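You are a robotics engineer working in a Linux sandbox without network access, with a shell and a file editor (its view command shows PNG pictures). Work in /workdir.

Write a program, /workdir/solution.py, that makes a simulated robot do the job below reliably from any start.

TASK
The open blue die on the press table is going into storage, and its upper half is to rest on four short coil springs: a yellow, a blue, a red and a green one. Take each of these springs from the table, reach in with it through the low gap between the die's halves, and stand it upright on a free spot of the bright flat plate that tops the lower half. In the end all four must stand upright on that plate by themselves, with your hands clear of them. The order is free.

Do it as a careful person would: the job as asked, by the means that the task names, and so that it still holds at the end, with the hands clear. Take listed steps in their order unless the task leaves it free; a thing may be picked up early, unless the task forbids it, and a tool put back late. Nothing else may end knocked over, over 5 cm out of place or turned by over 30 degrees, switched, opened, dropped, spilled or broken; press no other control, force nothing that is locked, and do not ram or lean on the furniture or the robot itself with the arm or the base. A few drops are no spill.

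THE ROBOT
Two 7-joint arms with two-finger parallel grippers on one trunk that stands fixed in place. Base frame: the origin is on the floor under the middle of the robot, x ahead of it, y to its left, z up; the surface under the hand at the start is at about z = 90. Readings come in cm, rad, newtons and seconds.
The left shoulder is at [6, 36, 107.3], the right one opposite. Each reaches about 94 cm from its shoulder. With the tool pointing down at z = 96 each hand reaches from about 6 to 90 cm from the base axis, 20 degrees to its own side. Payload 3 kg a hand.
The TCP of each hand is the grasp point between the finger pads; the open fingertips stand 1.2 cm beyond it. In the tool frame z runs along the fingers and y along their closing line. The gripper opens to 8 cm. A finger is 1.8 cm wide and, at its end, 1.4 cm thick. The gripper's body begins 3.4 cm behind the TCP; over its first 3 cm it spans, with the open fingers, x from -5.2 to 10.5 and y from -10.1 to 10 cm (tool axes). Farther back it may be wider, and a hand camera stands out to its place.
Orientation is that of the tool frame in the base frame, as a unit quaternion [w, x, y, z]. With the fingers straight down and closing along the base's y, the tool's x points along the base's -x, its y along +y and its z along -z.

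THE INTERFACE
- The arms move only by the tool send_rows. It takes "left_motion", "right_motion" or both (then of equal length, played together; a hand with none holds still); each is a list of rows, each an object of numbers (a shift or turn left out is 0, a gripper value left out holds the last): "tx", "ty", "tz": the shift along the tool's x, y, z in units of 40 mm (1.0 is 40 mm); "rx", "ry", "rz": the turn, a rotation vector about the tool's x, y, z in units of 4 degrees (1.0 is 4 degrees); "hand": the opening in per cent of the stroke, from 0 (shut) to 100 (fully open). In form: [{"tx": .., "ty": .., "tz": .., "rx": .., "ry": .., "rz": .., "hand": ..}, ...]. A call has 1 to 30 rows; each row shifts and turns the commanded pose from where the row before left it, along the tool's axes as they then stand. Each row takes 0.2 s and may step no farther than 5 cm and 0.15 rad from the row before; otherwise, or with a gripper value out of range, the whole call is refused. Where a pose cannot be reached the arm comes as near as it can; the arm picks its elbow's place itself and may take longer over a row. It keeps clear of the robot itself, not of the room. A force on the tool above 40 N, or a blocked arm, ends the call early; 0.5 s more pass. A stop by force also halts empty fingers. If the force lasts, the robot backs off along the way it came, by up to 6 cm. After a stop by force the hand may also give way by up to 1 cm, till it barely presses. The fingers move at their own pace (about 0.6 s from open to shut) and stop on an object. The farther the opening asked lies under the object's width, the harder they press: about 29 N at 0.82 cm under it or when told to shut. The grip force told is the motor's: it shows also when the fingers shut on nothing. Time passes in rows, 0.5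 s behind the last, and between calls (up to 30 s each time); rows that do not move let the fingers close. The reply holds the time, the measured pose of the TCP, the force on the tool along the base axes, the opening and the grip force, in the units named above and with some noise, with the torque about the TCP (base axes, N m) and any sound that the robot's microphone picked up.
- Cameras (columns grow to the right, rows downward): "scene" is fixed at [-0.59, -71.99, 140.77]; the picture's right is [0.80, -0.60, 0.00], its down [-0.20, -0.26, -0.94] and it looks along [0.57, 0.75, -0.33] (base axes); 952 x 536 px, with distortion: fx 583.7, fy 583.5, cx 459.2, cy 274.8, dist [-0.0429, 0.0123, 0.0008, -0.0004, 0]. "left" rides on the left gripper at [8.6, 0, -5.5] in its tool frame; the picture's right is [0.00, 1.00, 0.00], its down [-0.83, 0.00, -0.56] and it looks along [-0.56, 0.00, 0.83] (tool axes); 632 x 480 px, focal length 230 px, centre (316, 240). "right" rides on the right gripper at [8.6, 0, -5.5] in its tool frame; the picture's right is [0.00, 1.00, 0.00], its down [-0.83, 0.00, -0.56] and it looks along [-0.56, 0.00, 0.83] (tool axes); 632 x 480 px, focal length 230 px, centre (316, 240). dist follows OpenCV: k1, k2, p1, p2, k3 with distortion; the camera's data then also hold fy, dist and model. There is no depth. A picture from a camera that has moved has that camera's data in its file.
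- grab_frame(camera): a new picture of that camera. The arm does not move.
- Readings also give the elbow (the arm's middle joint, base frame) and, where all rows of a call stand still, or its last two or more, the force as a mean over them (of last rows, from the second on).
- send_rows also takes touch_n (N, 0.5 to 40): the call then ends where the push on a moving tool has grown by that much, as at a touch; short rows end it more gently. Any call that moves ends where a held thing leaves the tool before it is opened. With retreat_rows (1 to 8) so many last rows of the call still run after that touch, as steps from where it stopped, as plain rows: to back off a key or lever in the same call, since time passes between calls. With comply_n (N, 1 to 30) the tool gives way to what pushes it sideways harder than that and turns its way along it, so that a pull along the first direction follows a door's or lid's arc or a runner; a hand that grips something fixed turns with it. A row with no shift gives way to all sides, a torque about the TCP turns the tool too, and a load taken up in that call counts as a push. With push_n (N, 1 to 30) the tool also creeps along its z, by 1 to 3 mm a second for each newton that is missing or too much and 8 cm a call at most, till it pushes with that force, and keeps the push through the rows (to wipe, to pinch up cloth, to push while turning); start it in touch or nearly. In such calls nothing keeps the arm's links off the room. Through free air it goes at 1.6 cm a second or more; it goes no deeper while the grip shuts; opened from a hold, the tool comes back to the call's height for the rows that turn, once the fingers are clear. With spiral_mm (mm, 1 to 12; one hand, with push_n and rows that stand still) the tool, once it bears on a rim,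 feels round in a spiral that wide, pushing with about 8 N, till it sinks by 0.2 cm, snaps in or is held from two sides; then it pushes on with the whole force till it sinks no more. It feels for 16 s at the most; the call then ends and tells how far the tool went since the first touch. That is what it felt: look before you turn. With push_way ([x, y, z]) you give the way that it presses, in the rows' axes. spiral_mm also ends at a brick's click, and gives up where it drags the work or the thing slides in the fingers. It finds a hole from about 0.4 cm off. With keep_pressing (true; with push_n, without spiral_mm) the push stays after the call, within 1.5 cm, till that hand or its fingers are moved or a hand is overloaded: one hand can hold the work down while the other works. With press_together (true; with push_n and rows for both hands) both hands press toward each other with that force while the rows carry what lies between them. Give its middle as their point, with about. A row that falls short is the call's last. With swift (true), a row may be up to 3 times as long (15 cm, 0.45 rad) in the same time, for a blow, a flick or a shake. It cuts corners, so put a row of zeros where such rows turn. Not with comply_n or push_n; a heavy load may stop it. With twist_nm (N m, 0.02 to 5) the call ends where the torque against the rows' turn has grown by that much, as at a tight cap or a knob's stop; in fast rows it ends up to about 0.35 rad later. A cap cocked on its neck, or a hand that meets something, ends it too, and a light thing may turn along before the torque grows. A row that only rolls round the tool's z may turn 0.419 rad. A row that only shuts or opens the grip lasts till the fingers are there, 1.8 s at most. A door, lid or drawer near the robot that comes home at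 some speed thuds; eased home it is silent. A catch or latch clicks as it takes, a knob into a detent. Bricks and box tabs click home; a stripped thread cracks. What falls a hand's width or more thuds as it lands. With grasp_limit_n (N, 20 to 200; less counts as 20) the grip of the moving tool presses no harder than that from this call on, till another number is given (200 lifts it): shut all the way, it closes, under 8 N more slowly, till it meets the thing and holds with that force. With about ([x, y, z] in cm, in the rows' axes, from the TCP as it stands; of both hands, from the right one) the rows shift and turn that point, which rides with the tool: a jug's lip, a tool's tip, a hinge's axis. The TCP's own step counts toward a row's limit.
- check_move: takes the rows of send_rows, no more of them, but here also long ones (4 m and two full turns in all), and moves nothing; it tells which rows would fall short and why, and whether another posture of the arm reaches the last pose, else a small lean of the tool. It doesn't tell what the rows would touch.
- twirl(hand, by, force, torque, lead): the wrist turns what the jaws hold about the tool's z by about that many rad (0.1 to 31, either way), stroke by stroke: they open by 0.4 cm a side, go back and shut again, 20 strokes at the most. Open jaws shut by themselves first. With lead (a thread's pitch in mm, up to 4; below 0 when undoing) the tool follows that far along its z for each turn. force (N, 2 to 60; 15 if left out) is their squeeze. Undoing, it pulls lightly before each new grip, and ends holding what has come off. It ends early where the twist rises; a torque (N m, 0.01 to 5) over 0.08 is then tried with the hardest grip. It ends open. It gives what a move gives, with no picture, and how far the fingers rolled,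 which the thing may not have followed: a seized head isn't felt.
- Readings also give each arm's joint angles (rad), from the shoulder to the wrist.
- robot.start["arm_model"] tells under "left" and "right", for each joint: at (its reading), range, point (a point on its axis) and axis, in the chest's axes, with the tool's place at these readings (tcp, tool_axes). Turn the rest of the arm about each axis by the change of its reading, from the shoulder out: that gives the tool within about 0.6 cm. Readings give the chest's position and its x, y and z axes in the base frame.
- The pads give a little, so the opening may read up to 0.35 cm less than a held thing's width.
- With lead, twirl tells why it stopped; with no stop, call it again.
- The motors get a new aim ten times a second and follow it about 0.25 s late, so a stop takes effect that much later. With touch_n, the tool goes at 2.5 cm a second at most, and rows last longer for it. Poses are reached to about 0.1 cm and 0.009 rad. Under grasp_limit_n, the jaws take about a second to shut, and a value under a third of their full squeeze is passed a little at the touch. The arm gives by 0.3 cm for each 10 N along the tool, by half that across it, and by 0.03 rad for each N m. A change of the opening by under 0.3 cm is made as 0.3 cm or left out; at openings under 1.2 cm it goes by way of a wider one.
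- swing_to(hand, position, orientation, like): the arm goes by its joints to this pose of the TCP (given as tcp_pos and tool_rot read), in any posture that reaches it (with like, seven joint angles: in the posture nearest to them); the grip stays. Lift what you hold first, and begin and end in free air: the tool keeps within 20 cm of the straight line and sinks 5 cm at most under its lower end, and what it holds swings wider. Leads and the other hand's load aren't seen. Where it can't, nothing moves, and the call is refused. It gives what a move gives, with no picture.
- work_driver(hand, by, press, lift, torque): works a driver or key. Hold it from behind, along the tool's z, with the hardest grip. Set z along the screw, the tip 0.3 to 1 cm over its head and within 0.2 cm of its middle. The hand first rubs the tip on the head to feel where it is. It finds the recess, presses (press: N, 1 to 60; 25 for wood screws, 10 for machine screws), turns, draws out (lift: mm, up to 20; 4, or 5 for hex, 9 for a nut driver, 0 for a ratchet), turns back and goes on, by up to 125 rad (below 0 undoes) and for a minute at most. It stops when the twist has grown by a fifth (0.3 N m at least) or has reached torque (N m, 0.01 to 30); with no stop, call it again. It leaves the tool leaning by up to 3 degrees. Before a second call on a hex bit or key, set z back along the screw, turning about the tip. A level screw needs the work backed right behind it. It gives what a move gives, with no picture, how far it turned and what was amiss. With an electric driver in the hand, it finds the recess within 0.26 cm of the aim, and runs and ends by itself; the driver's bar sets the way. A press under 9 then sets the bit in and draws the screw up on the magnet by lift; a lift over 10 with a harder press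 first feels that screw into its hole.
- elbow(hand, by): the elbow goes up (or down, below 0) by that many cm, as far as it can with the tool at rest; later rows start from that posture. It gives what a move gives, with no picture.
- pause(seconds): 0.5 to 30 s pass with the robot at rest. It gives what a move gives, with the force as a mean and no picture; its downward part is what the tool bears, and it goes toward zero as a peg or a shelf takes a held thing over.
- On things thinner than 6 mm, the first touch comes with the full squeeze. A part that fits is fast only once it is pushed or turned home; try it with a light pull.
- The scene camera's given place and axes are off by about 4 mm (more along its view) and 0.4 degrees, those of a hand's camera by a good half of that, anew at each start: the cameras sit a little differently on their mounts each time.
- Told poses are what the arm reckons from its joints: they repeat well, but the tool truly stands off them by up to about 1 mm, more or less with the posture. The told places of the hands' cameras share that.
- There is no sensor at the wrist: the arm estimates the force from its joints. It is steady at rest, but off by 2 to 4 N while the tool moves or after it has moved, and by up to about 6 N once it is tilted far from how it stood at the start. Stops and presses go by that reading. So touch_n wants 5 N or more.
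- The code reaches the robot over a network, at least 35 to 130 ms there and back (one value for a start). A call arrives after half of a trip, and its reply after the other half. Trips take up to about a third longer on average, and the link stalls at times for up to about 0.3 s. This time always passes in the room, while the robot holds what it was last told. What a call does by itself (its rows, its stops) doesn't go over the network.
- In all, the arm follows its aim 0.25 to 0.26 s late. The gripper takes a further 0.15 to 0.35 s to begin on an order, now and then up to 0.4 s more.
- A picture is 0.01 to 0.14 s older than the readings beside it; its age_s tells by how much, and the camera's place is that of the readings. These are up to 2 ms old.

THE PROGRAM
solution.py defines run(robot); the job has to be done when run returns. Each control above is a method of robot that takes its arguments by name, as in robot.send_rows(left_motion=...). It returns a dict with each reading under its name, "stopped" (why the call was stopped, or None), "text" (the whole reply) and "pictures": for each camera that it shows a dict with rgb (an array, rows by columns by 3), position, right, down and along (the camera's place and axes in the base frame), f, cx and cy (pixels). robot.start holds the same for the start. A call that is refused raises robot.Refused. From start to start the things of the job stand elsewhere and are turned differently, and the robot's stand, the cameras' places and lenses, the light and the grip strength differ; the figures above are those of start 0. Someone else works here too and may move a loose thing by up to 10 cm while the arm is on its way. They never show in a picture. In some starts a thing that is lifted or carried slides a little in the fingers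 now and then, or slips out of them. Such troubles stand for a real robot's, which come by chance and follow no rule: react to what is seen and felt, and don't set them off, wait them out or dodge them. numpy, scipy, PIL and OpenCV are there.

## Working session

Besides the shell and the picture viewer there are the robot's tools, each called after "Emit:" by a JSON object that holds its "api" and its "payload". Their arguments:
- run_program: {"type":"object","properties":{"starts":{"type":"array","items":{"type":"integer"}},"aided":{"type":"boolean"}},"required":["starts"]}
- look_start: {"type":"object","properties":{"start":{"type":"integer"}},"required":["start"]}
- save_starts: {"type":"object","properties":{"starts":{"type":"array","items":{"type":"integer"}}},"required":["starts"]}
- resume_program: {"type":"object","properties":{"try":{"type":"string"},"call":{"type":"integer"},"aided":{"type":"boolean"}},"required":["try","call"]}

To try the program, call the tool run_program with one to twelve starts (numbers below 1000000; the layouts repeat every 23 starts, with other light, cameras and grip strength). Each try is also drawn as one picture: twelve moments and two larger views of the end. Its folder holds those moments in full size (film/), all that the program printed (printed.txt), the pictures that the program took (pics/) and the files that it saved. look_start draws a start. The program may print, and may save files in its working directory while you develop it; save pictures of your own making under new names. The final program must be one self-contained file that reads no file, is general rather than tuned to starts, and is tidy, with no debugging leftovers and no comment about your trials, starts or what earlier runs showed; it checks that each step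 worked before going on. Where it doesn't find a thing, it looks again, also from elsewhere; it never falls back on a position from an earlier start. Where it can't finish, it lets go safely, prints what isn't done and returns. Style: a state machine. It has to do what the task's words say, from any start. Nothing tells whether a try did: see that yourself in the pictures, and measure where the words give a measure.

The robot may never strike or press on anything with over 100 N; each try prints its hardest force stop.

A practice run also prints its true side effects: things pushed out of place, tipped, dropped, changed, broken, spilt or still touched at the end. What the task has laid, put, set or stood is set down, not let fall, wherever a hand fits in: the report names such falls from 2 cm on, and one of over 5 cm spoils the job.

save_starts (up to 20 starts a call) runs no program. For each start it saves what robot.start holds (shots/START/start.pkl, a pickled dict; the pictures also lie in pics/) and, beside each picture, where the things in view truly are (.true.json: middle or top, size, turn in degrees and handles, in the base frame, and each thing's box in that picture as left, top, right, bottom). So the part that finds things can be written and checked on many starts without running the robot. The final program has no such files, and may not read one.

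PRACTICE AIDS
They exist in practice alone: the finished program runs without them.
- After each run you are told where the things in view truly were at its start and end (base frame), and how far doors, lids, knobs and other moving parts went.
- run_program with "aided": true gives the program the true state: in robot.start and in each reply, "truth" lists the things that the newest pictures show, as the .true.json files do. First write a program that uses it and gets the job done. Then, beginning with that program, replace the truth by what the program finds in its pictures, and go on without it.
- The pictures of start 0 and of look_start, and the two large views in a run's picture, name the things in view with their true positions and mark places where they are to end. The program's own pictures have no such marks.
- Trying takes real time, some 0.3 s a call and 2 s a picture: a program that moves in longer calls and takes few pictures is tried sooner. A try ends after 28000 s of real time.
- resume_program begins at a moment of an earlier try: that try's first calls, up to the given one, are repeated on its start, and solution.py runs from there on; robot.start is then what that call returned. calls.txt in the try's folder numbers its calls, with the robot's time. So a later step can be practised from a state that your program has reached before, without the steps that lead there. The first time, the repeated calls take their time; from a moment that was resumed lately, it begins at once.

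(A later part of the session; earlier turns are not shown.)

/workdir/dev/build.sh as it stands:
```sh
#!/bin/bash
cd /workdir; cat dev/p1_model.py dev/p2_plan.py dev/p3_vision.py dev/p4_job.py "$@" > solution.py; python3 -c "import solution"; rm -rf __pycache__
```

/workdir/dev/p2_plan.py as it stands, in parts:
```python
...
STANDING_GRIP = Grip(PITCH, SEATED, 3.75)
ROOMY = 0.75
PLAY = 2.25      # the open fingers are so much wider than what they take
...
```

```bash
cd /workdir/dev; cat p4_job.py; cat shim.py; cat lib.py logs.py
```

```text
# ---------------------------------------------------------------- the robot

class Trouble(Exception):
    """A step went wrong; the job goes on from a fresh look."""


def rotation_of(quaternion):
    return Rotation.from_quat(np.roll(quaternion, -1)).as_matrix()


def rows_between(start, poses):
    """The rows of send_rows that lead through the poses."""
    rows = []
    for a, b in zip([start] + poses, poses):
        shift = a.rot.T @ (b.pos - a.pos) / 4
        turn = Rotation.from_matrix(a.rot.T @ b.rot).as_rotvec(degrees=True) / 4
        rows.append(dict(zip(("tx", "ty", "tz", "rx", "ry", "rz"), np.r_[shift, turn].tolist())))
    return rows


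class Hand:
    """One arm of the robot with its gripper and camera."""

    def __init__(self, robot, side):
        self.robot, self.side, self.arm = robot, side, Arm(side)
        self.readings = robot.start

    def read(self, name):
        return np.array(self.readings[f"{self.side}_{name}"])

    @property
    def pose(self):
        return Pose(self.read("tcp_pos"), rotation_of(self.read("tool_rot")))

    @property
    def joints(self):
        return self.read("joint angles")

    @property
    def width(self):
        return float(self.read("gripper_width"))

    def send(self, rows, **options):
        self.readings = self.robot.send_rows(**{f"{self.side}_motion": rows}, **options)
        return self.readings["stopped"]

    def slide(self, poses, step=2.0, **options):
        """Moves along straight pieces; tells why it was stopped, if it was."""
        rows = rows_between(self.pose, trace([self.pose] + list(poses), step)[1:])
        for first in range(0, len(rows), 30):
            stopped = self.send(rows[first:first + 30], **options)
            if stopped:
                return stopped
        return None

    def go(self, *poses, **options):
        """Moves along straight pieces and makes sure of having arrived."""
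        stopped = self.slide(poses, **options)
        if stopped or np.linalg.norm(self.pose.pos - poses[-1].pos) > 0.6:
            raise Trouble(f"the {self.side} hand did not arrive ({stopped or 'out of reach'})")

    def swing(self, joints):
        pos, rot = self.arm.tool_poses(joints[None])[0]
        self.readings = self.robot.swing_to(
            hand=self.side, position=pos.tolist(), like=joints.tolist(),
            orientation=np.roll(Rotation.from_matrix(rot).as_quat(), 1).tolist())
        if self.readings["stopped"] or np.linalg.norm(self.pose.pos - pos) > 1:
            raise Trouble(f"the {self.side} arm did not finish its swing")

    def open_to(self, width):
        if abs(width - self.width) > 0.3:
            self.send([{"hand": 100 * width / 8}])

    def look(self):
        picture = self.robot.grab_frame(camera=self.side)["pictures"][self.side]
        return View(picture, self.pose, self.width)


# ---------------------------------------------------------------- the job

MOST_TRIES, MOST_STEPS = 10, 300
LOOKOUTS = ((-45, 0), (-45, 24), (-45, -24), (-32, 10), (-32, -10))


def turned_like(spring, before):
    """Points a spring's axis toward its likely top: one that topples falls top first."""
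    if before is None:
        return spring
    lead = before.axis
    if is_upright(before) and not is_upright(spring):
        lead = (spring.centre - before.centre) * before.axis[2]
    return spring._replace(axis=-spring.axis) if spring.axis @ lead < -0.5 else spring


class Job:
    """The state machine: each state is a method that returns the next state."""

    def __init__(self, robot):
        self.robot = robot
        self.hands = [Hand(robot, side) for side in ("right", "left")]
        self.hand = self.hands[0]    # the one at work; the other is parked
        self.die = None
        self.springs = {}            # colour: where that spring was last seen or felt
        self.missing = set(COLOURS)  # springs that have to be looked for
        self.fallen = set()          # springs that may be the wrong way up
        self.tries = dict.fromkeys(COLOURS, 0)
        self.colour = None           # of the spring being worked on
        self.plan = NO_PLAN
        self.way = None              # by which the hand has left the free air
        self.grip = None             # in which the spring is held
        self.seat = None             # where the camera first saw it in the hand

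    # ---- what is known

    def is_placed(self, colour):
        if colour in self.missing:
            return False
        centre, axis = self.springs[colour]
        return axis[2] > 0.9 and centre[2] > PLATE_Z and (np.abs(self.die.to_own(centre)[:2]) < PAD - 1).all()

    def is_holding(self):
        return abs(self.hand.width - self.grip.width) < 0.45

    def room(self, hand, without=None):
        other = self.hands[hand is self.hands[0]]
        springs = [self.springs[colour] for colour in COLOURS if colour not in self.missing and colour != without]
        return Room(hand.arm, self.die, springs, other.arm.balls(PARK_POSTURE[None])[0])

    def note(self, view):
        """Takes the places of the springs still to do from a picture; tells which it shows."""
        seen = set()
        for colour in COLOURS:
            before = self.springs.get(colour)
            spring = None if self.is_placed(colour) else find_spring(
                view, colour, self.die, upright=before is None or is_upright(before))
            if spring:
                self.springs[colour] = turned_like(spring, before)
                seen.add(colour)
        self.missing -= seen
        return seen

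    # ---- moves

    def employ(self, hand):
        if hand is not self.hand:
            self.travel(PARK_POSTURE)
            self.hand = hand

    def travel(self, posture):
        """Brings the arm to a posture through free air; with a spring, gently and straight if it can."""
        hand, holding = self.hand, self.grip is not None
        room = self.room(hand, self.colour if holding else None)
        points = outline(self.grip or STANDING_GRIP, holding)
        if holding:
            poses = trace([hand.pose, *hand.arm.tool_poses(posture[None])], 3)
            tracks = hand.arm.follow(hand.joints[None], poses)
            if (room.hand_gap(poses, points) > 1 and rate_tracks(room, tracks)[0] > 0.3
                    and np.abs(tracks[0, -1] - posture).max() < 0.8):
                hand.go(poses[-1])
        if np.abs(hand.joints - posture).max() > 0.1:
            clearance, route = plan_route(room, hand.joints, posture, points)
            if clearance < 0:
                raise Trouble(f"the {hand.side} arm has no free way")
            for joints in route:
                hand.swing(joints)

    def back_out(self):
        """Returns to free air by the way that the hand came."""
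        if self.way:
            (far, near, _), self.way = self.way, None
            is_past = np.linalg.norm(self.hand.pose.pos - far.pos) > np.linalg.norm(near.pos - far.pos) + 0.3
            self.hand.go(*([near, far] if is_past else [far]))

    def set_down(self):
        """Carries the spring along the planned way, lowers it till it bears, and lets go."""
        hand, self.way = self.hand, self.plan.way
        goal = self.way[-1]
        hand.go(*self.way[1:], touch_n=9)
        for _ in range(2):
            if not hand.slide([lifted(goal, -2 * CARRY_GAP)], step=0.12, touch_n=5) or not self.is_holding():
                raise Trouble(f"the {self.colour} spring did not come to rest")
            if goal.pos[2] - hand.pose.pos[2] > CARRY_GAP / 2:
                break
        self.springs[self.colour] = carried(hand.pose, self.plan.grip.seat)
        hand.open_to(opening_for(self.grip))
        self.grip = None
        self.back_out()

    # ---- states

    def survey(self):
        """Finds the die and the springs, then makes room for one arm to work."""
        views = [View(self.robot.start["pictures"][hand.side], hand.pose, hand.width) for hand in self.hands]
        for _ in range(3):
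            self.die = find_die(views)
            if self.die:
                break
            for hand in self.hands:
                hand.go(Pose(hand.pose.pos + hand.arm.flip * (-3, -4, 0), hand.pose.rot))
            views = [hand.look() for hand in self.hands]
        else:
            print("The die is not to be seen.")
            return None
        for view in views:
            self.note(view)
        for hand in self.hands:
            hand.go(*hand.arm.tool_poses(PARK_POSTURE[None]), step=3)
            hand.open_to(opening_for(STANDING_GRIP))
        return self.choose

    def search(self):
        """Looks over the table and the plate from several places till every spring is found."""
        for colour in self.missing:
            self.tries[colour] += 1
        for x, y in LOOKOUTS:
            plan = best(plan_reach(self.room(self.hand), self.die.to_base((x, y, 106)), yaw, STANDING_GRIP, False)
                        for yaw in fan(60, 20))
            if plan.quality > 0:
                self.travel(plan.posture)
                self.note(self.hand.look())
            if not self.missing:
                return self.choose
        for colour in self.missing:
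            self.tries[colour] += MOST_TRIES // 2
        self.employ(self.hands[self.hand is self.hands[0]])
        return self.choose

    def choose(self):
        """Picks the spring and the hand that have most room."""
        wanted = [colour for colour in COLOURS if not self.is_placed(colour) and self.tries[colour] < MOST_TRIES]
        if not wanted:
            return self.finish
        if self.missing.intersection(wanted):
            return self.search
        options = []
        for hand in self.hands:
            placing = plan_place(self.room(hand)).quality
            for colour in wanted:
                room, spring = self.room(hand, colour), self.springs[colour]
                plan = plan_pick(room, spring)
                merit = min(plan.quality, placing)
                if merit < 0.2 and not is_upright(spring):
                    fetch = plan_fetch(room, spring)
                    merit, plan = max((merit, plan), (0.2 * fetch.quality, fetch), key=lambda pair: pair[0])
                if merit > 0:
                    nearness = 1 - 0.004 * abs(self.die.to_own(spring.centre)[1])
                    options.append((merit * nearness * (1.15 if hand is self.hand else 1), hand, colour, plan))
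        if not options:
            print(f"No hand can reach: {', '.join(wanted)}.")
            self.missing.update(wanted)
            self.tries.update({colour: self.tries[colour] + MOST_TRIES // 2 for colour in wanted})
            return self.choose
        _, hand, self.colour, self.plan = max(options, key=lambda option: option[0])
        self.tries[self.colour] += 1
        self.employ(hand)
        return self.approach

    def approach(self):
        """Comes near the spring, looks again, and puts the fingers round it."""
        hand, colour, (_, way, posture, grip) = self.hand, self.colour, self.plan
        planned = self.springs[colour]
        self.travel(posture)
        hand.open_to(opening_for(grip))
        self.way = way
        hand.go(way[1])
        if colour not in self.note(hand.look()):
            self.missing.add(colour)
        spring = self.springs[colour]
        if colour in self.missing or np.linalg.norm(spring.centre - planned.centre) > 1.5 or spring.axis @ planned.axis < 0.95:
            raise Trouble(f"the {colour} spring is not as it was")
        turn = 0 if is_upright(spring) else yaw_of(spring.axis) - yaw_of(planned.axis)
        rot = Rotation.from_rotvec(turn * UP).as_matrix() @ way[2].rot
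        goal = Pose(spring.centre - rot @ grip.seat.centre, rot)
        self.way = way_to(self.die, goal)
        if self.room(hand, colour).hand_gap(trace(self.way, 2), outline(grip, False)) < 0:
            self.way = way
            raise Trouble(f"there is no room round the {colour} spring")
        hand.go(*self.way[1:], touch_n=10)
        return self.take

    def take(self):
        """Grips the spring and lifts it."""
        hand, self.grip = self.hand, self.plan.grip
        hand.open_to(0)
        if not self.is_holding():
            raise Trouble(f"the fingers missed the {self.colour} spring")
        self.seat = None
        if is_upright(self.springs[self.colour]):
            self.look_at_load()
        else:
            self.fallen.add(self.colour)
        self.back_out()
        return self.carry if can_stand(self.grip) else self.put_down

    def look_at_load(self):
        """Makes sure that the spring sits in the fingers as it did; gives the evidence for its top."""
        view = self.hand.look()
        spring = held_spring(view, self.colour)
        if spring is None or not self.is_holding():
            raise Trouble(f"the {self.colour} spring does not sit in the fingers")
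        seat = view.pose.rot.T @ (spring.centre - view.pose.pos)
        if self.seat is None:
            self.seat = seat
        if np.linalg.norm(seat - self.seat) > CARRY_GAP - 0.1:
            raise Trouble(f"the {self.colour} spring has slid in the fingers")
        return top_evidence(view, spring)

    def carry(self):
        """Brings the spring to the front of the die and checks how it sits."""
        self.plan = plan_place(self.room(self.hand, self.colour))
        if self.plan.quality <= 0:
            return self.put_down
        self.travel(self.plan.posture)
        evidence = self.look_at_load()
        if self.colour in self.fallen and evidence + 2 * self.grip.seat.axis @ SEATED.axis < 0:
            print(f"The {self.colour} spring is the wrong way up.")
            self.grip = Grip(PITCH + QUARTER, Spring(SEATED.centre, -SEATED.axis), self.grip.width)
            return self.put_down
        return self.place

    def place(self):
        """Stands the spring on the plate and checks that all springs there stand."""
        self.set_down()
        view = self.hand.look()
        self.missing.update(colour for colour in COLOURS
                            if self.is_placed(colour) and not stands_there(view, colour, self.springs[colour]))
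        return self.choose

    def put_down(self):
        """Puts the spring back on the table, to take it anew."""
        self.plan = plan_put_down(self.room(self.hand, self.colour), self.grip)
        if self.plan.quality <= 0:
            return self.finish
        self.travel(self.plan.posture)
        self.set_down()
        return self.choose

    def recover(self):
        """After any trouble: back to free air, and on from what the hand feels."""
        if self.grip and not self.is_holding():
            self.springs[self.colour] = carried(self.hand.pose, self.grip.seat)
            self.missing.add(self.colour)
            self.fallen.add(self.colour)
            self.hand.open_to(opening_for(self.grip))
            self.grip = None
        self.back_out()
        return self.put_down if self.grip else self.choose

    def finish(self):
        """Leaves the hand empty and clear of the die."""
        if self.grip:
            self.hand.slide([lifted(self.hand.pose, TABLE_Z - self.hand.pose.pos[2])], step=0.5, touch_n=6)
            self.hand.open_to(opening_for(self.grip))
            self.grip = None
            self.hand.go(lifted(self.hand.pose, 8))
        self.travel(FRONT_POSTURE)
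        return None

    def run(self):
        state = self.survey
        for step in range(MOST_STEPS, -3, -1):
            try:
                state = state() if step > 0 or state == self.recover else self.finish()
            except (Trouble, self.robot.Refused) as trouble:
                print(f"Trouble: {trouble}.")
                state = self.recover if self.die else None
            if state is None:
                break
        undone = [colour for colour in COLOURS if not self.is_placed(colour)]
        print(f"Not done: {', '.join(undone)}." if undone else "All four springs stand on the plate.")


def run(robot):
    Job(robot).run()


# ---- development logging
import pickle as _pk
np.set_printoptions(precision=2, suppress=True, linewidth=220)
_LOG = []
_JOB = [None]
_F = [None]


def _p(*a):
    if _F[0] is None:
        _F[0] = open("trace.txt", "w")
    _print(*a, file=_F[0], flush=True)


import builtins as _b
_print = _b.print


def print(*a):
    _p("##", *a)
    _print(*a)


class _Spy:
    def __init__(self, robot):
        self._r = robot
        self.start = robot.start
        self.Refused = robot.Refused
        self.n = 0

    def __getattr__(self, name):
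        def call(**kw):
            r = getattr(self._r, name)(**kw)
            self.n += 1
            job = _JOB[0]
            if name == "grab_frame":
                cam = kw["camera"]
                p = r["pictures"][cam]
                p["truth"] = r.get("truth")
                hand = [h for h in job.hands if h.side == cam]
                hand = hand[0] if hand else job.hands[0]
                rec = dict(n=self.n, state=job._state, colour=job.colour, side=cam, pos=hand.pose.pos, rot=hand.pose.rot, width=hand.width, truth=r.get("truth"),
                           pic={k: v for k, v in p.items() if k not in ("rgb", "truth")}, png=cv2.imencode(".png", p["rgb"][..., ::-1])[1].tobytes())
                _LOG.append(rec)
                s = ""
                for t in r.get("truth") or []:
                    if t["name"] == "short die spring":
                        d = np.array(t["centre"]) - hand.pose.pos
                        s += " | %s t%d" % (np.array(t["centre"]), t["tilt"])
                        if np.linalg.norm(d) < 5:
                            s += " IN%s" % (LEVEL @ (hand.pose.rot.T @ d))
                _p("   %3d look %s%s" % (self.n, cam, s))
            else:
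                side = kw.get("hand") or ("left" if "left_motion" in kw else "right")
                R = rotation_of(r[side + "_tool_rot"])
                _p("   %3d %-9s %s t=%.1f %s yaw %.0f pitch %.1f q %s w %.2f F %s %s" % (
                    self.n, name, side[0], r["t"], np.array(r[side + "_tcp_pos"]), np.degrees(np.arctan2(R[1, 2], R[0, 2])), -np.degrees(np.arcsin(R[2, 2])),
                    np.array(r[side + "_joint angles"]), r[side + "_gripper_width"], np.array(r[side + "_ft_force"]), (r["stopped"] or "").split(";")[0].replace("the force on the tool changed by as much as was asked","TOUCH")),
                    ("LIKE-OFF %.2f" % np.abs(np.array(r[side + "_joint angles"]) - kw["like"]).max()) if name == "swing_to" and np.abs(np.array(r[side + "_joint angles"]) - kw["like"]).max() > 0.15 else "",
                    " ".join(l for l in r["text"].split("\n") if "sound" in l or "heard" in l or "short" in l and "spring" not in l))
            return r
        return call


def run(robot):
    if "TRUTH0" in globals():
        TRUTH0[0] = robot.start.get("truth")
    job = _JOB[0] = Job(_Spy(robot))
    job._state = None
    for name in STATE_NAMES if "STATE_NAMES" in globals() else "survey search choose approach take carry place put_down recover finish".split():
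        def wrap(f, name=name):
            def g():
                job._state = name
                if "HELD" in globals():
                    HELD[0] = job.colour if name in ("lift", "carry", "enter", "set_down") else None
                _p("==", name, job.colour, "missing", sorted(job.missing), {c: "%s%s" % (s.centre, "" if s.axis[2] > 0.9 else s.axis) for c, s in job.springs.items() if name in ("choose", "take") and (name == "choose" or c == job.colour)})
                return f()
            return g
        setattr(job, name, wrap(getattr(job, name)))
    try:
        job.run()
    finally:
        _pk.dump(dict(log=_LOG, truth=robot.start.get("truth")), open("log.pkl", "wb"))


_te = top_evidence


def top_evidence(view, spring):
    e = _te(view, spring)
    _p("       evidence %.1f seat %s" % (e, LEVEL @ view.pose.rot.T @ (spring.centre - view.pose.pos)))
    return e
import sys,time,glob,pickle;sys.path.insert(0,'/workdir/dev')
exec(''.join(open('/workdir/dev/'+f).read() for f in ('p1_model.py','p2_plan.py','p3_vision.py')))
import geo,logs,mont
np.set_printoptions(precision=2,suppress=True,linewidth=220)
def rot_of(q): return Rotation.from_quat(np.roll(q,-1)).as_matrix()
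def start_views(d): return [View(d['pictures'][c],Pose(np.array(d[c+'_tcp_pos']),rot_of(d[c+'_tool_rot'])),d[c+'_gripper_width']) for c in ('right','left')]
def rec_view(r): return View(r['pic'],Pose(r['pos'],r['rot']),r['width'])
import pickle,cv2,numpy as np,glob
def recs(run):
    L=pickle.load(open(f'/workdir/runs/{run}/log.pkl','rb'))['log']
    for r in L:
        r['pic']['rgb']=cv2.imdecode(np.frombuffer(r['png'],np.uint8),1)[...,::-1].copy()
    return L
```

```bash
cat /tmp/t4.py; ls /tmp/*.py; ls /workdir/runs | tail -30
```

```text
exec(open('/workdir/dev/lib.py').read())
R,L=Arm('right'),Arm('left')
def yaw(p): return round(np.degrees(np.arctan2(p.rot[1,2],p.rot[0,2])))
def sim(die,spr):
    todo={c:Spring(np.array(p,float),UP) for c,p in zip(COLOURS,spr)};done={}
    cur=R;worst=1;out=[]
    while todo:
        opts=[]
        for a,b in ((R,L),(L,R)):
            ob=b.balls(PARK_POSTURE[None])[0]
            pl=plan_place(Room(a,die,done.values(),ob))
            for c in todo:
                pk=plan_pick(Room(a,die,[s for k,s in todo.items() if k!=c],ob),todo[c])
                opts.append((min(pk.quality,pl.quality)*(1-0.004*abs(todo[c].centre[1]-die.y))*(1.15 if a is cur else 1),a,c,pk,pl,ob))
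        _,a,c,pk,pl,ob=max(opts,key=lambda o:o[0])
        if pk.way is None or pl.way is None: out.append('FAIL');worst=-1;break
        del todo[c];room=Room(a,die,[*todo.values(),*done.values()],ob)
        poses=trace([pk.way[0],pl.way[0]],3);tr=a.follow(pk.posture[None],poses)
        cur=a;p=carried(pl.way[-1],SEATED).centre;p[2]=PLATE_Z+3.2;done[c]=Spring(p,UP)
        worst=min(worst,pk.quality,pl.quality)
        out.append('%s%s %.2f(%d) %.2f(%d,%d) r%.1f,%.1f'%(a.side[0].upper(),c[0],pk.quality,yaw(pk.way[0]),pl.quality,yaw(pl.way[0]),round(die.to_own(p)[1]),rate_tracks(room,tr)[0],abs(tr[0,-1]-pl.posture).max()))
    return worst,out
for s in range(int(sys.argv[1]),int(sys.argv[2])):
    d,die,spr=geo.load(s);t=time.time()
    w,o=sim(Die(die[0],die[1],0),spr);print(s,'%.2f'%w,'%.0fs'%(time.time()-t),' | '.join(o),flush=True)
/tmp/c1.py
/tmp/d1.py
/tmp/d2.py
/tmp/die1.py
/tmp/die2.py
/tmp/l.py
/tmp/s1.py
/tmp/s2.py
/tmp/s3.py
/tmp/s4.py
/tmp/summ.py
/tmp/t.py
/tmp/t1.py
/tmp/t2.py
/tmp/t3.py
/tmp/t4.py
/tmp/t5.py
/tmp/v1.py
/tmp/v2.py
/tmp/v3.py
/tmp/v4.py
/tmp/v5.py
/tmp/v6.py
003_start0
004_start0
005_start0
005_start1
006_start0
006_start10
006_start11
006_start12
006_start2
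006_start3
006_start4
006_start5
006_start6
006_start7
006_start8
006_start9
007_start1
007_start12
007_start14
007_start16
007_start17
007_start3
007_start5
007_start8
```

```bash
cd /workdir/dev; sed -i 's/^ROOMY = 0.75/ROOMY = 0.85/' p2_plan.py; time python3 /tmp/t4.py 0 23
```

```text
0 0.72 10s Rb 0.95(0) 0.72(-10,0) r1.0,0.1 | Rr 0.96(-30) 0.95(-15,-7) r1.0,0.1 | Ly 0.93(60) 0.97(15,7) r1.0,0.1 | Lg 0.87(0) 0.95(0,0) r1.0,0.2
1 0.74 7s Rb 0.96(0) 0.74(-10,0) r1.0,0.0 | Rr 0.88(-20) 0.97(-15,-7) r1.0,0.4 | Lg 0.92(0) 0.96(15,7) r1.0,0.0 | Ly 0.94(50) 0.95(0,0) r1.0,0.2
2 0.76 7s Rb 0.94(0) 0.76(-5,0) r1.0,0.2 | Rr 0.91(-30) 0.94(-15,-7) r1.0,0.6 | Lg 0.86(-10) 0.96(15,7) r1.0,0.2 | Ry 0.89(20) 0.97(0,0) r1.0,0.0
3 0.76 6s Rb 0.96(0) 0.76(-5,0) r1.0,0.2 | Rr 0.93(-50) 0.95(-15,-7) r1.0,0.5 | Lg 0.88(-30) 0.94(15,7) r1.0,0.4 | Ly 0.86(70) 0.96(0,0) r1.0,0.1
4 0.76 6s Ry 0.95(0) 0.76(-5,0) r1.0,0.2 | Rb 0.92(-50) 0.94(-15,-7) r1.0,0.5 | Lr 0.94(0) 0.96(15,7) r1.0,0.3 | Lg 0.91(-20) 0.96(0,0) r1.0,0.1
5 0.67 9s Rb 0.95(0) 0.67(-10,0) r1.0,0.2 | Rr 0.92(-20) 0.96(-15,-7) r1.0,0.6 | Lg 0.88(0) 0.88(10,7) r1.0,0.7 | Ly 0.91(60) 0.94(0,0) r1.0,0.0
6 0.72 8s Rr 0.93(0) 0.72(-10,0) r1.0,0.5 | Rb 0.93(0) 0.95(-15,-7) r1.0,0.0 | Ly 0.92(70) 0.97(15,7) r1.0,0.2 | Lg 0.88(0) 0.95(0,0) r1.0,0.1
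7 0.74 5s Rb 0.93(0) 0.74(-5,0) r1.0,0.2 | Rr 0.96(-20) 0.93(-15,-7) r1.0,0.7 | Lg 0.92(-10) 0.96(15,7) r1.0,0.1 | Ry 0.85(40) 0.96(0,0) r1.0,0.5
8 0.76 6s Rb 0.96(0) 0.76(-5,0) r1.0,0.2 | Rr 0.94(-40) 0.95(-15,-7) r1.0,0.4 | Lg 0.92(0) 0.94(15,7) r1.0,0.2 | Ly 0.89(70) 0.96(0,0) r1.0,0.1
9 0.70 8s Rb 0.92(0) 0.70(-10,0) r1.0,0.2 | Rr 0.95(-20) 0.94(-15,-7) r1.0,0.1 | Lg 0.95(0) 0.96(15,7) r1.0,0.0 | Ly 0.92(70) 0.94(0,0) r1.0,0.1
10 0.70 8s Rb 0.94(0) 0.70(-10,0) r1.0,0.0 | Rr 0.96(-20) 0.94(-15,-7) r1.0,0.1 | Lg 0.92(0) 0.96(15,7) r1.0,0.1 | Ry 0.87(20) 0.94(0,0) r1.0,0.1
11 0.70 7s Rb 0.94(0) 0.70(-10,0) r1.0,0.1 | Rr 0.94(-10) 0.94(-15,-7) r1.0,0.8 | Ly 0.92(70) 0.96(15,7) r1.0,0.1 | Lg 0.90(0) 0.94(0,0) r1.0,0.1
12 0.72 8s Rb 0.96(-10) 0.72(-10,0) r1.0,0.0 | Rr 0.90(-20) 0.95(-15,-7) r1.0,0.5 | Ly 0.93(60) 0.97(15,7) r1.0,0.1 | Lg 0.88(-10) 0.95(0,0) r1.0,0.1
13 0.72 7s Rr 0.95(0) 0.72(-10,0) r1.0,0.1 | Rg 0.96(-20) 0.95(-15,-7) r1.0,0.1 | Lb 0.88(30) 0.97(15,7) r1.0,0.3 | Ly 0.85(50) 0.95(0,0) r1.0,0.0
14 0.67 9s Rb 0.95(0) 0.67(-10,0) r1.0,0.2 | Rr 0.96(-20) 0.96(-15,-7) r1.0,0.1 | Lg 0.91(0) 0.88(10,7) r1.0,0.7 | Ly 0.89(40) 0.94(0,0) r1.0,0.4
15 0.70 7s Rr 0.96(0) 0.70(-10,0) r1.0,0.1 | Rg 0.94(-50) 0.94(-15,-7) r1.0,0.4 | Lb 0.91(50) 0.96(15,7) r1.0,0.1 | Ly 0.92(70) 0.94(0,0) r1.0,0.0
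16 0.74 8s Rb 0.87(-10) 0.74(-10,0) r1.0,0.0 | Ry 0.94(0) 0.97(-15,-7) r1.0,0.1 | Lr 0.93(0) 0.96(15,7) r1.0,0.0 | Lg 0.86(-10) 0.95(0,0) r1.0,0.1
17 0.72 7s Rb 0.94(0) 0.72(-10,0) r1.0,0.6 | Ry 0.90(0) 0.95(-15,-7) r1.0,0.0 | Lr 0.95(0) 0.97(15,7) r1.0,0.1 | Lg 0.88(-20) 0.95(0,0) r1.0,0.1
18 0.76 6s Rb 0.94(0) 0.76(-5,0) r1.0,0.2 | Rr 0.94(-40) 0.94(-15,-7) r1.0,0.6 | Ly 0.91(70) 0.96(15,7) r1.0,0.4 | Lg 0.91(-20) 0.96(0,0) r1.0,0.1
19 0.69 10s Lb 0.91(20) 0.69(10,0) r1.0,0.2 | Lr 0.94(0) 0.96(15,7) r1.0,0.1 | Ry 0.86(0) 0.86(-10,-7) r1.0,1.2 | Rg 0.94(-50) 0.93(0,0) r1.0,0.1
20 0.74 6s Rb 0.93(-10) 0.74(-5,0) r1.0,0.2 | Rr 0.96(0) 0.93(-15,-7) r1.0,0.6 | Lg 0.91(0) 0.96(15,7) r1.0,0.1 | Ry 0.90(30) 0.96(0,0) r1.0,0.1
21 0.69 9s Lr 0.89(10) 0.69(10,0) r1.0,0.1 | Lb 0.95(40) 0.96(15,7) r1.0,0.1 | Rg 0.91(0) 0.86(-10,-7) r1.0,0.1 | Ry 0.85(20) 0.93(0,0) r1.0,0.1
22 0.70 7s Rr 0.84(30) 0.70(-10,0) r1.0,0.1 | Rg 0.95(-30) 0.94(-15,-7) r1.0,0.2 | Lb 0.93(60) 0.96(15,7) r1.0,0.0 | Ry 0.89(20) 0.94(0,0) r1.0,0.2
real	2m51.743s
user	2m51.183s
sys	0m0.474s
```

```bash
cd /workdir; dev/build.sh dev/shim.py
```

```text
(no output)
```

Emit:
{"api": "run_program", "payload": {"starts": [0,1,3,8], "aided": true}}

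```text
start 0: the program ran to its end; ended at 244 s after 105 calls; force stops 0; side effects: none; picture: runs/008_start0/film.png
truly, at the start (base frame, cm): short die spring middle [43.9, 21.8, 93.2], turned 24.0 degrees; die nest top [83.0, 3.0, 111.0], turned -90.0 degrees; short die spring middle [44.3, -29.2, 93.2], turned -148.0 degrees; short die spring middle [42.7, 7.5, 93.2], turned 71.0 degrees; short die spring middle [44.3, -11.0, 93.2], turned 127.0 degrees; die lifter pad middle [83.0, 3.0, 110.4], slid to -0.0 (shut 0.0, open 5.2)
truly, at the end (base frame, cm): short die spring middle [74.6, 10.2, 114.2], turned -20.0 degrees; short die spring middle [72.3, 3.1, 114.2], turned -113.0 degrees; short die spring middle [78.3, 3.2, 114.2], turned 60.0 degrees; short die spring middle [74.8, -3.8, 114.2], turned 143.0 degrees
truly, parts that move: die lifter pad slides from 0 (shut) to 52 (open) mm: -0 at the start, -0 to -0 on the way, -0 at the end
Trouble: the left hand did not arrive (stopped in row 7 (left hand): the held thing left the tool; the commanded pose is now the measured one).
All four springs stand on the plate.

start 1: the program ran to its end; ended at 166 s after 68 calls; force stops 0; side effects: none; picture: runs/008_start1/film.png
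truly, at the start (base frame, cm): short die spring middle [43.0, 17.8, 93.2], turned -85.0 degrees; die nest top [83.0, -2.0, 111.0], turned -90.0 degrees; short die spring middle [41.5, -16.1, 93.2], turned -73.0 degrees; short die spring middle [42.2, 0.3, 93.2], turned -24.0 degrees; short die spring middle [43.0, -8.6, 93.2], turned -90.0 degrees
truly, at the end (base frame, cm): short die spring middle [73.1, -1.7, 114.2], turned -134.0 degrees; short die spring middle [75.5, 5.5, 114.2], turned -53.0 degrees; short die spring middle [78.9, -1.6, 114.2], turned -33.0 degrees; short die spring middle [75.3, -8.6, 114.2], turned -83.0 degrees
truly, parts that move: die lifter pad slides from 0 (shut) to 52 (open) mm: -0 at the start, -0 to -0 on the way, -0 at the end
All four springs stand on the plate.

start 3: the program ran to its end; ended at 226 s after 101 calls; force stops 0; side effects: none; picture: runs/008_start3/film.png
truly, at the start (base frame, cm): short die spring middle [38.3, 25.5, 93.2], turned 117.0 degrees; die nest top [78.0, -2.0, 111.0], turned -90.0 degrees; short die spring middle [37.8, -30.8, 93.2], turned -157.0 degrees; short die spring middle [39.5, 3.8, 93.2], turned -112.0 degrees; short die spring middle [38.2, -15.3, 93.2], turned 27.0 degrees
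truly, at the end (base frame, cm): short die spring middle [70.7, 4.9, 114.2], turned 70.0 degrees; die nest top [78.0, -2.0, 111.0], turned -90.0 degrees; short die spring middle [68.0, -2.2, 114.2], turned 158.0 degrees; short die spring middle [74.2, -2.1, 114.2], turned -116.0 degrees; short die spring middle [70.6, -9.3, 114.2], turned 53.0 degrees; die lifter pad middle [78.0, -2.0, 110.4], slid to -0.0 (shut 0.0, open 5.2)
truly, parts that move: die lifter pad slides from 0 (shut) to 52 (open) mm: -0 at the start, -0 to -0 on the way, -0 at the end
Trouble: the right hand did not arrive (stopped in row 5 (right hand): the held thing left the tool; the commanded pose is now the measured one).
Trouble: the left hand did not arrive (stopped in row 12 (left hand): the held thing left the tool; the commanded pose is now the measured one).
All four springs stand on the plate.

start 8: the program ran to its end; ended at 183 s after 78 calls; force stops 0; side effects: none; picture: runs/008_start8/film.png
truly, at the start (base frame, cm): short die spring middle [39.4, 26.0, 93.2], turned -48.0 degrees; die nest top [78.0, -2.0, 111.0], turned -90.0 degrees; short die spring middle [38.8, -16.9, 93.2], turned 150.0 degrees; short die spring middle [40.2, 5.9, 93.2], turned -5.0 degrees; short die spring middle [39.8, -10.1, 93.2], turned -98.0 degrees
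truly, at the end (base frame, cm): short die spring middle [67.9, -2.0, 114.2], turned -112.0 degrees; die nest top [78.0, -2.0, 111.0], turned -90.0 degrees; short die spring middle [70.4, 5.0, 114.2], turned 173.0 degrees; short die spring middle [73.5, -2.0, 114.2], turned 8.0 degrees; short die spring middle [70.2, -9.1, 114.2], turned -77.0 degrees; die lifter pad middle [78.0, -2.0, 110.4], slid to -0.0 (shut 0.0, open 5.2)
truly, parts that move: die lifter pad slides from 0 (shut) to 52 (open) mm: -0 at the start, -0 to -0 on the way, -0 at the end
Trouble: the right hand did not arrive (stopped in row 8 (right hand): the held thing left the tool; the commanded pose is now the measured one).
All four springs stand on the plate.
```

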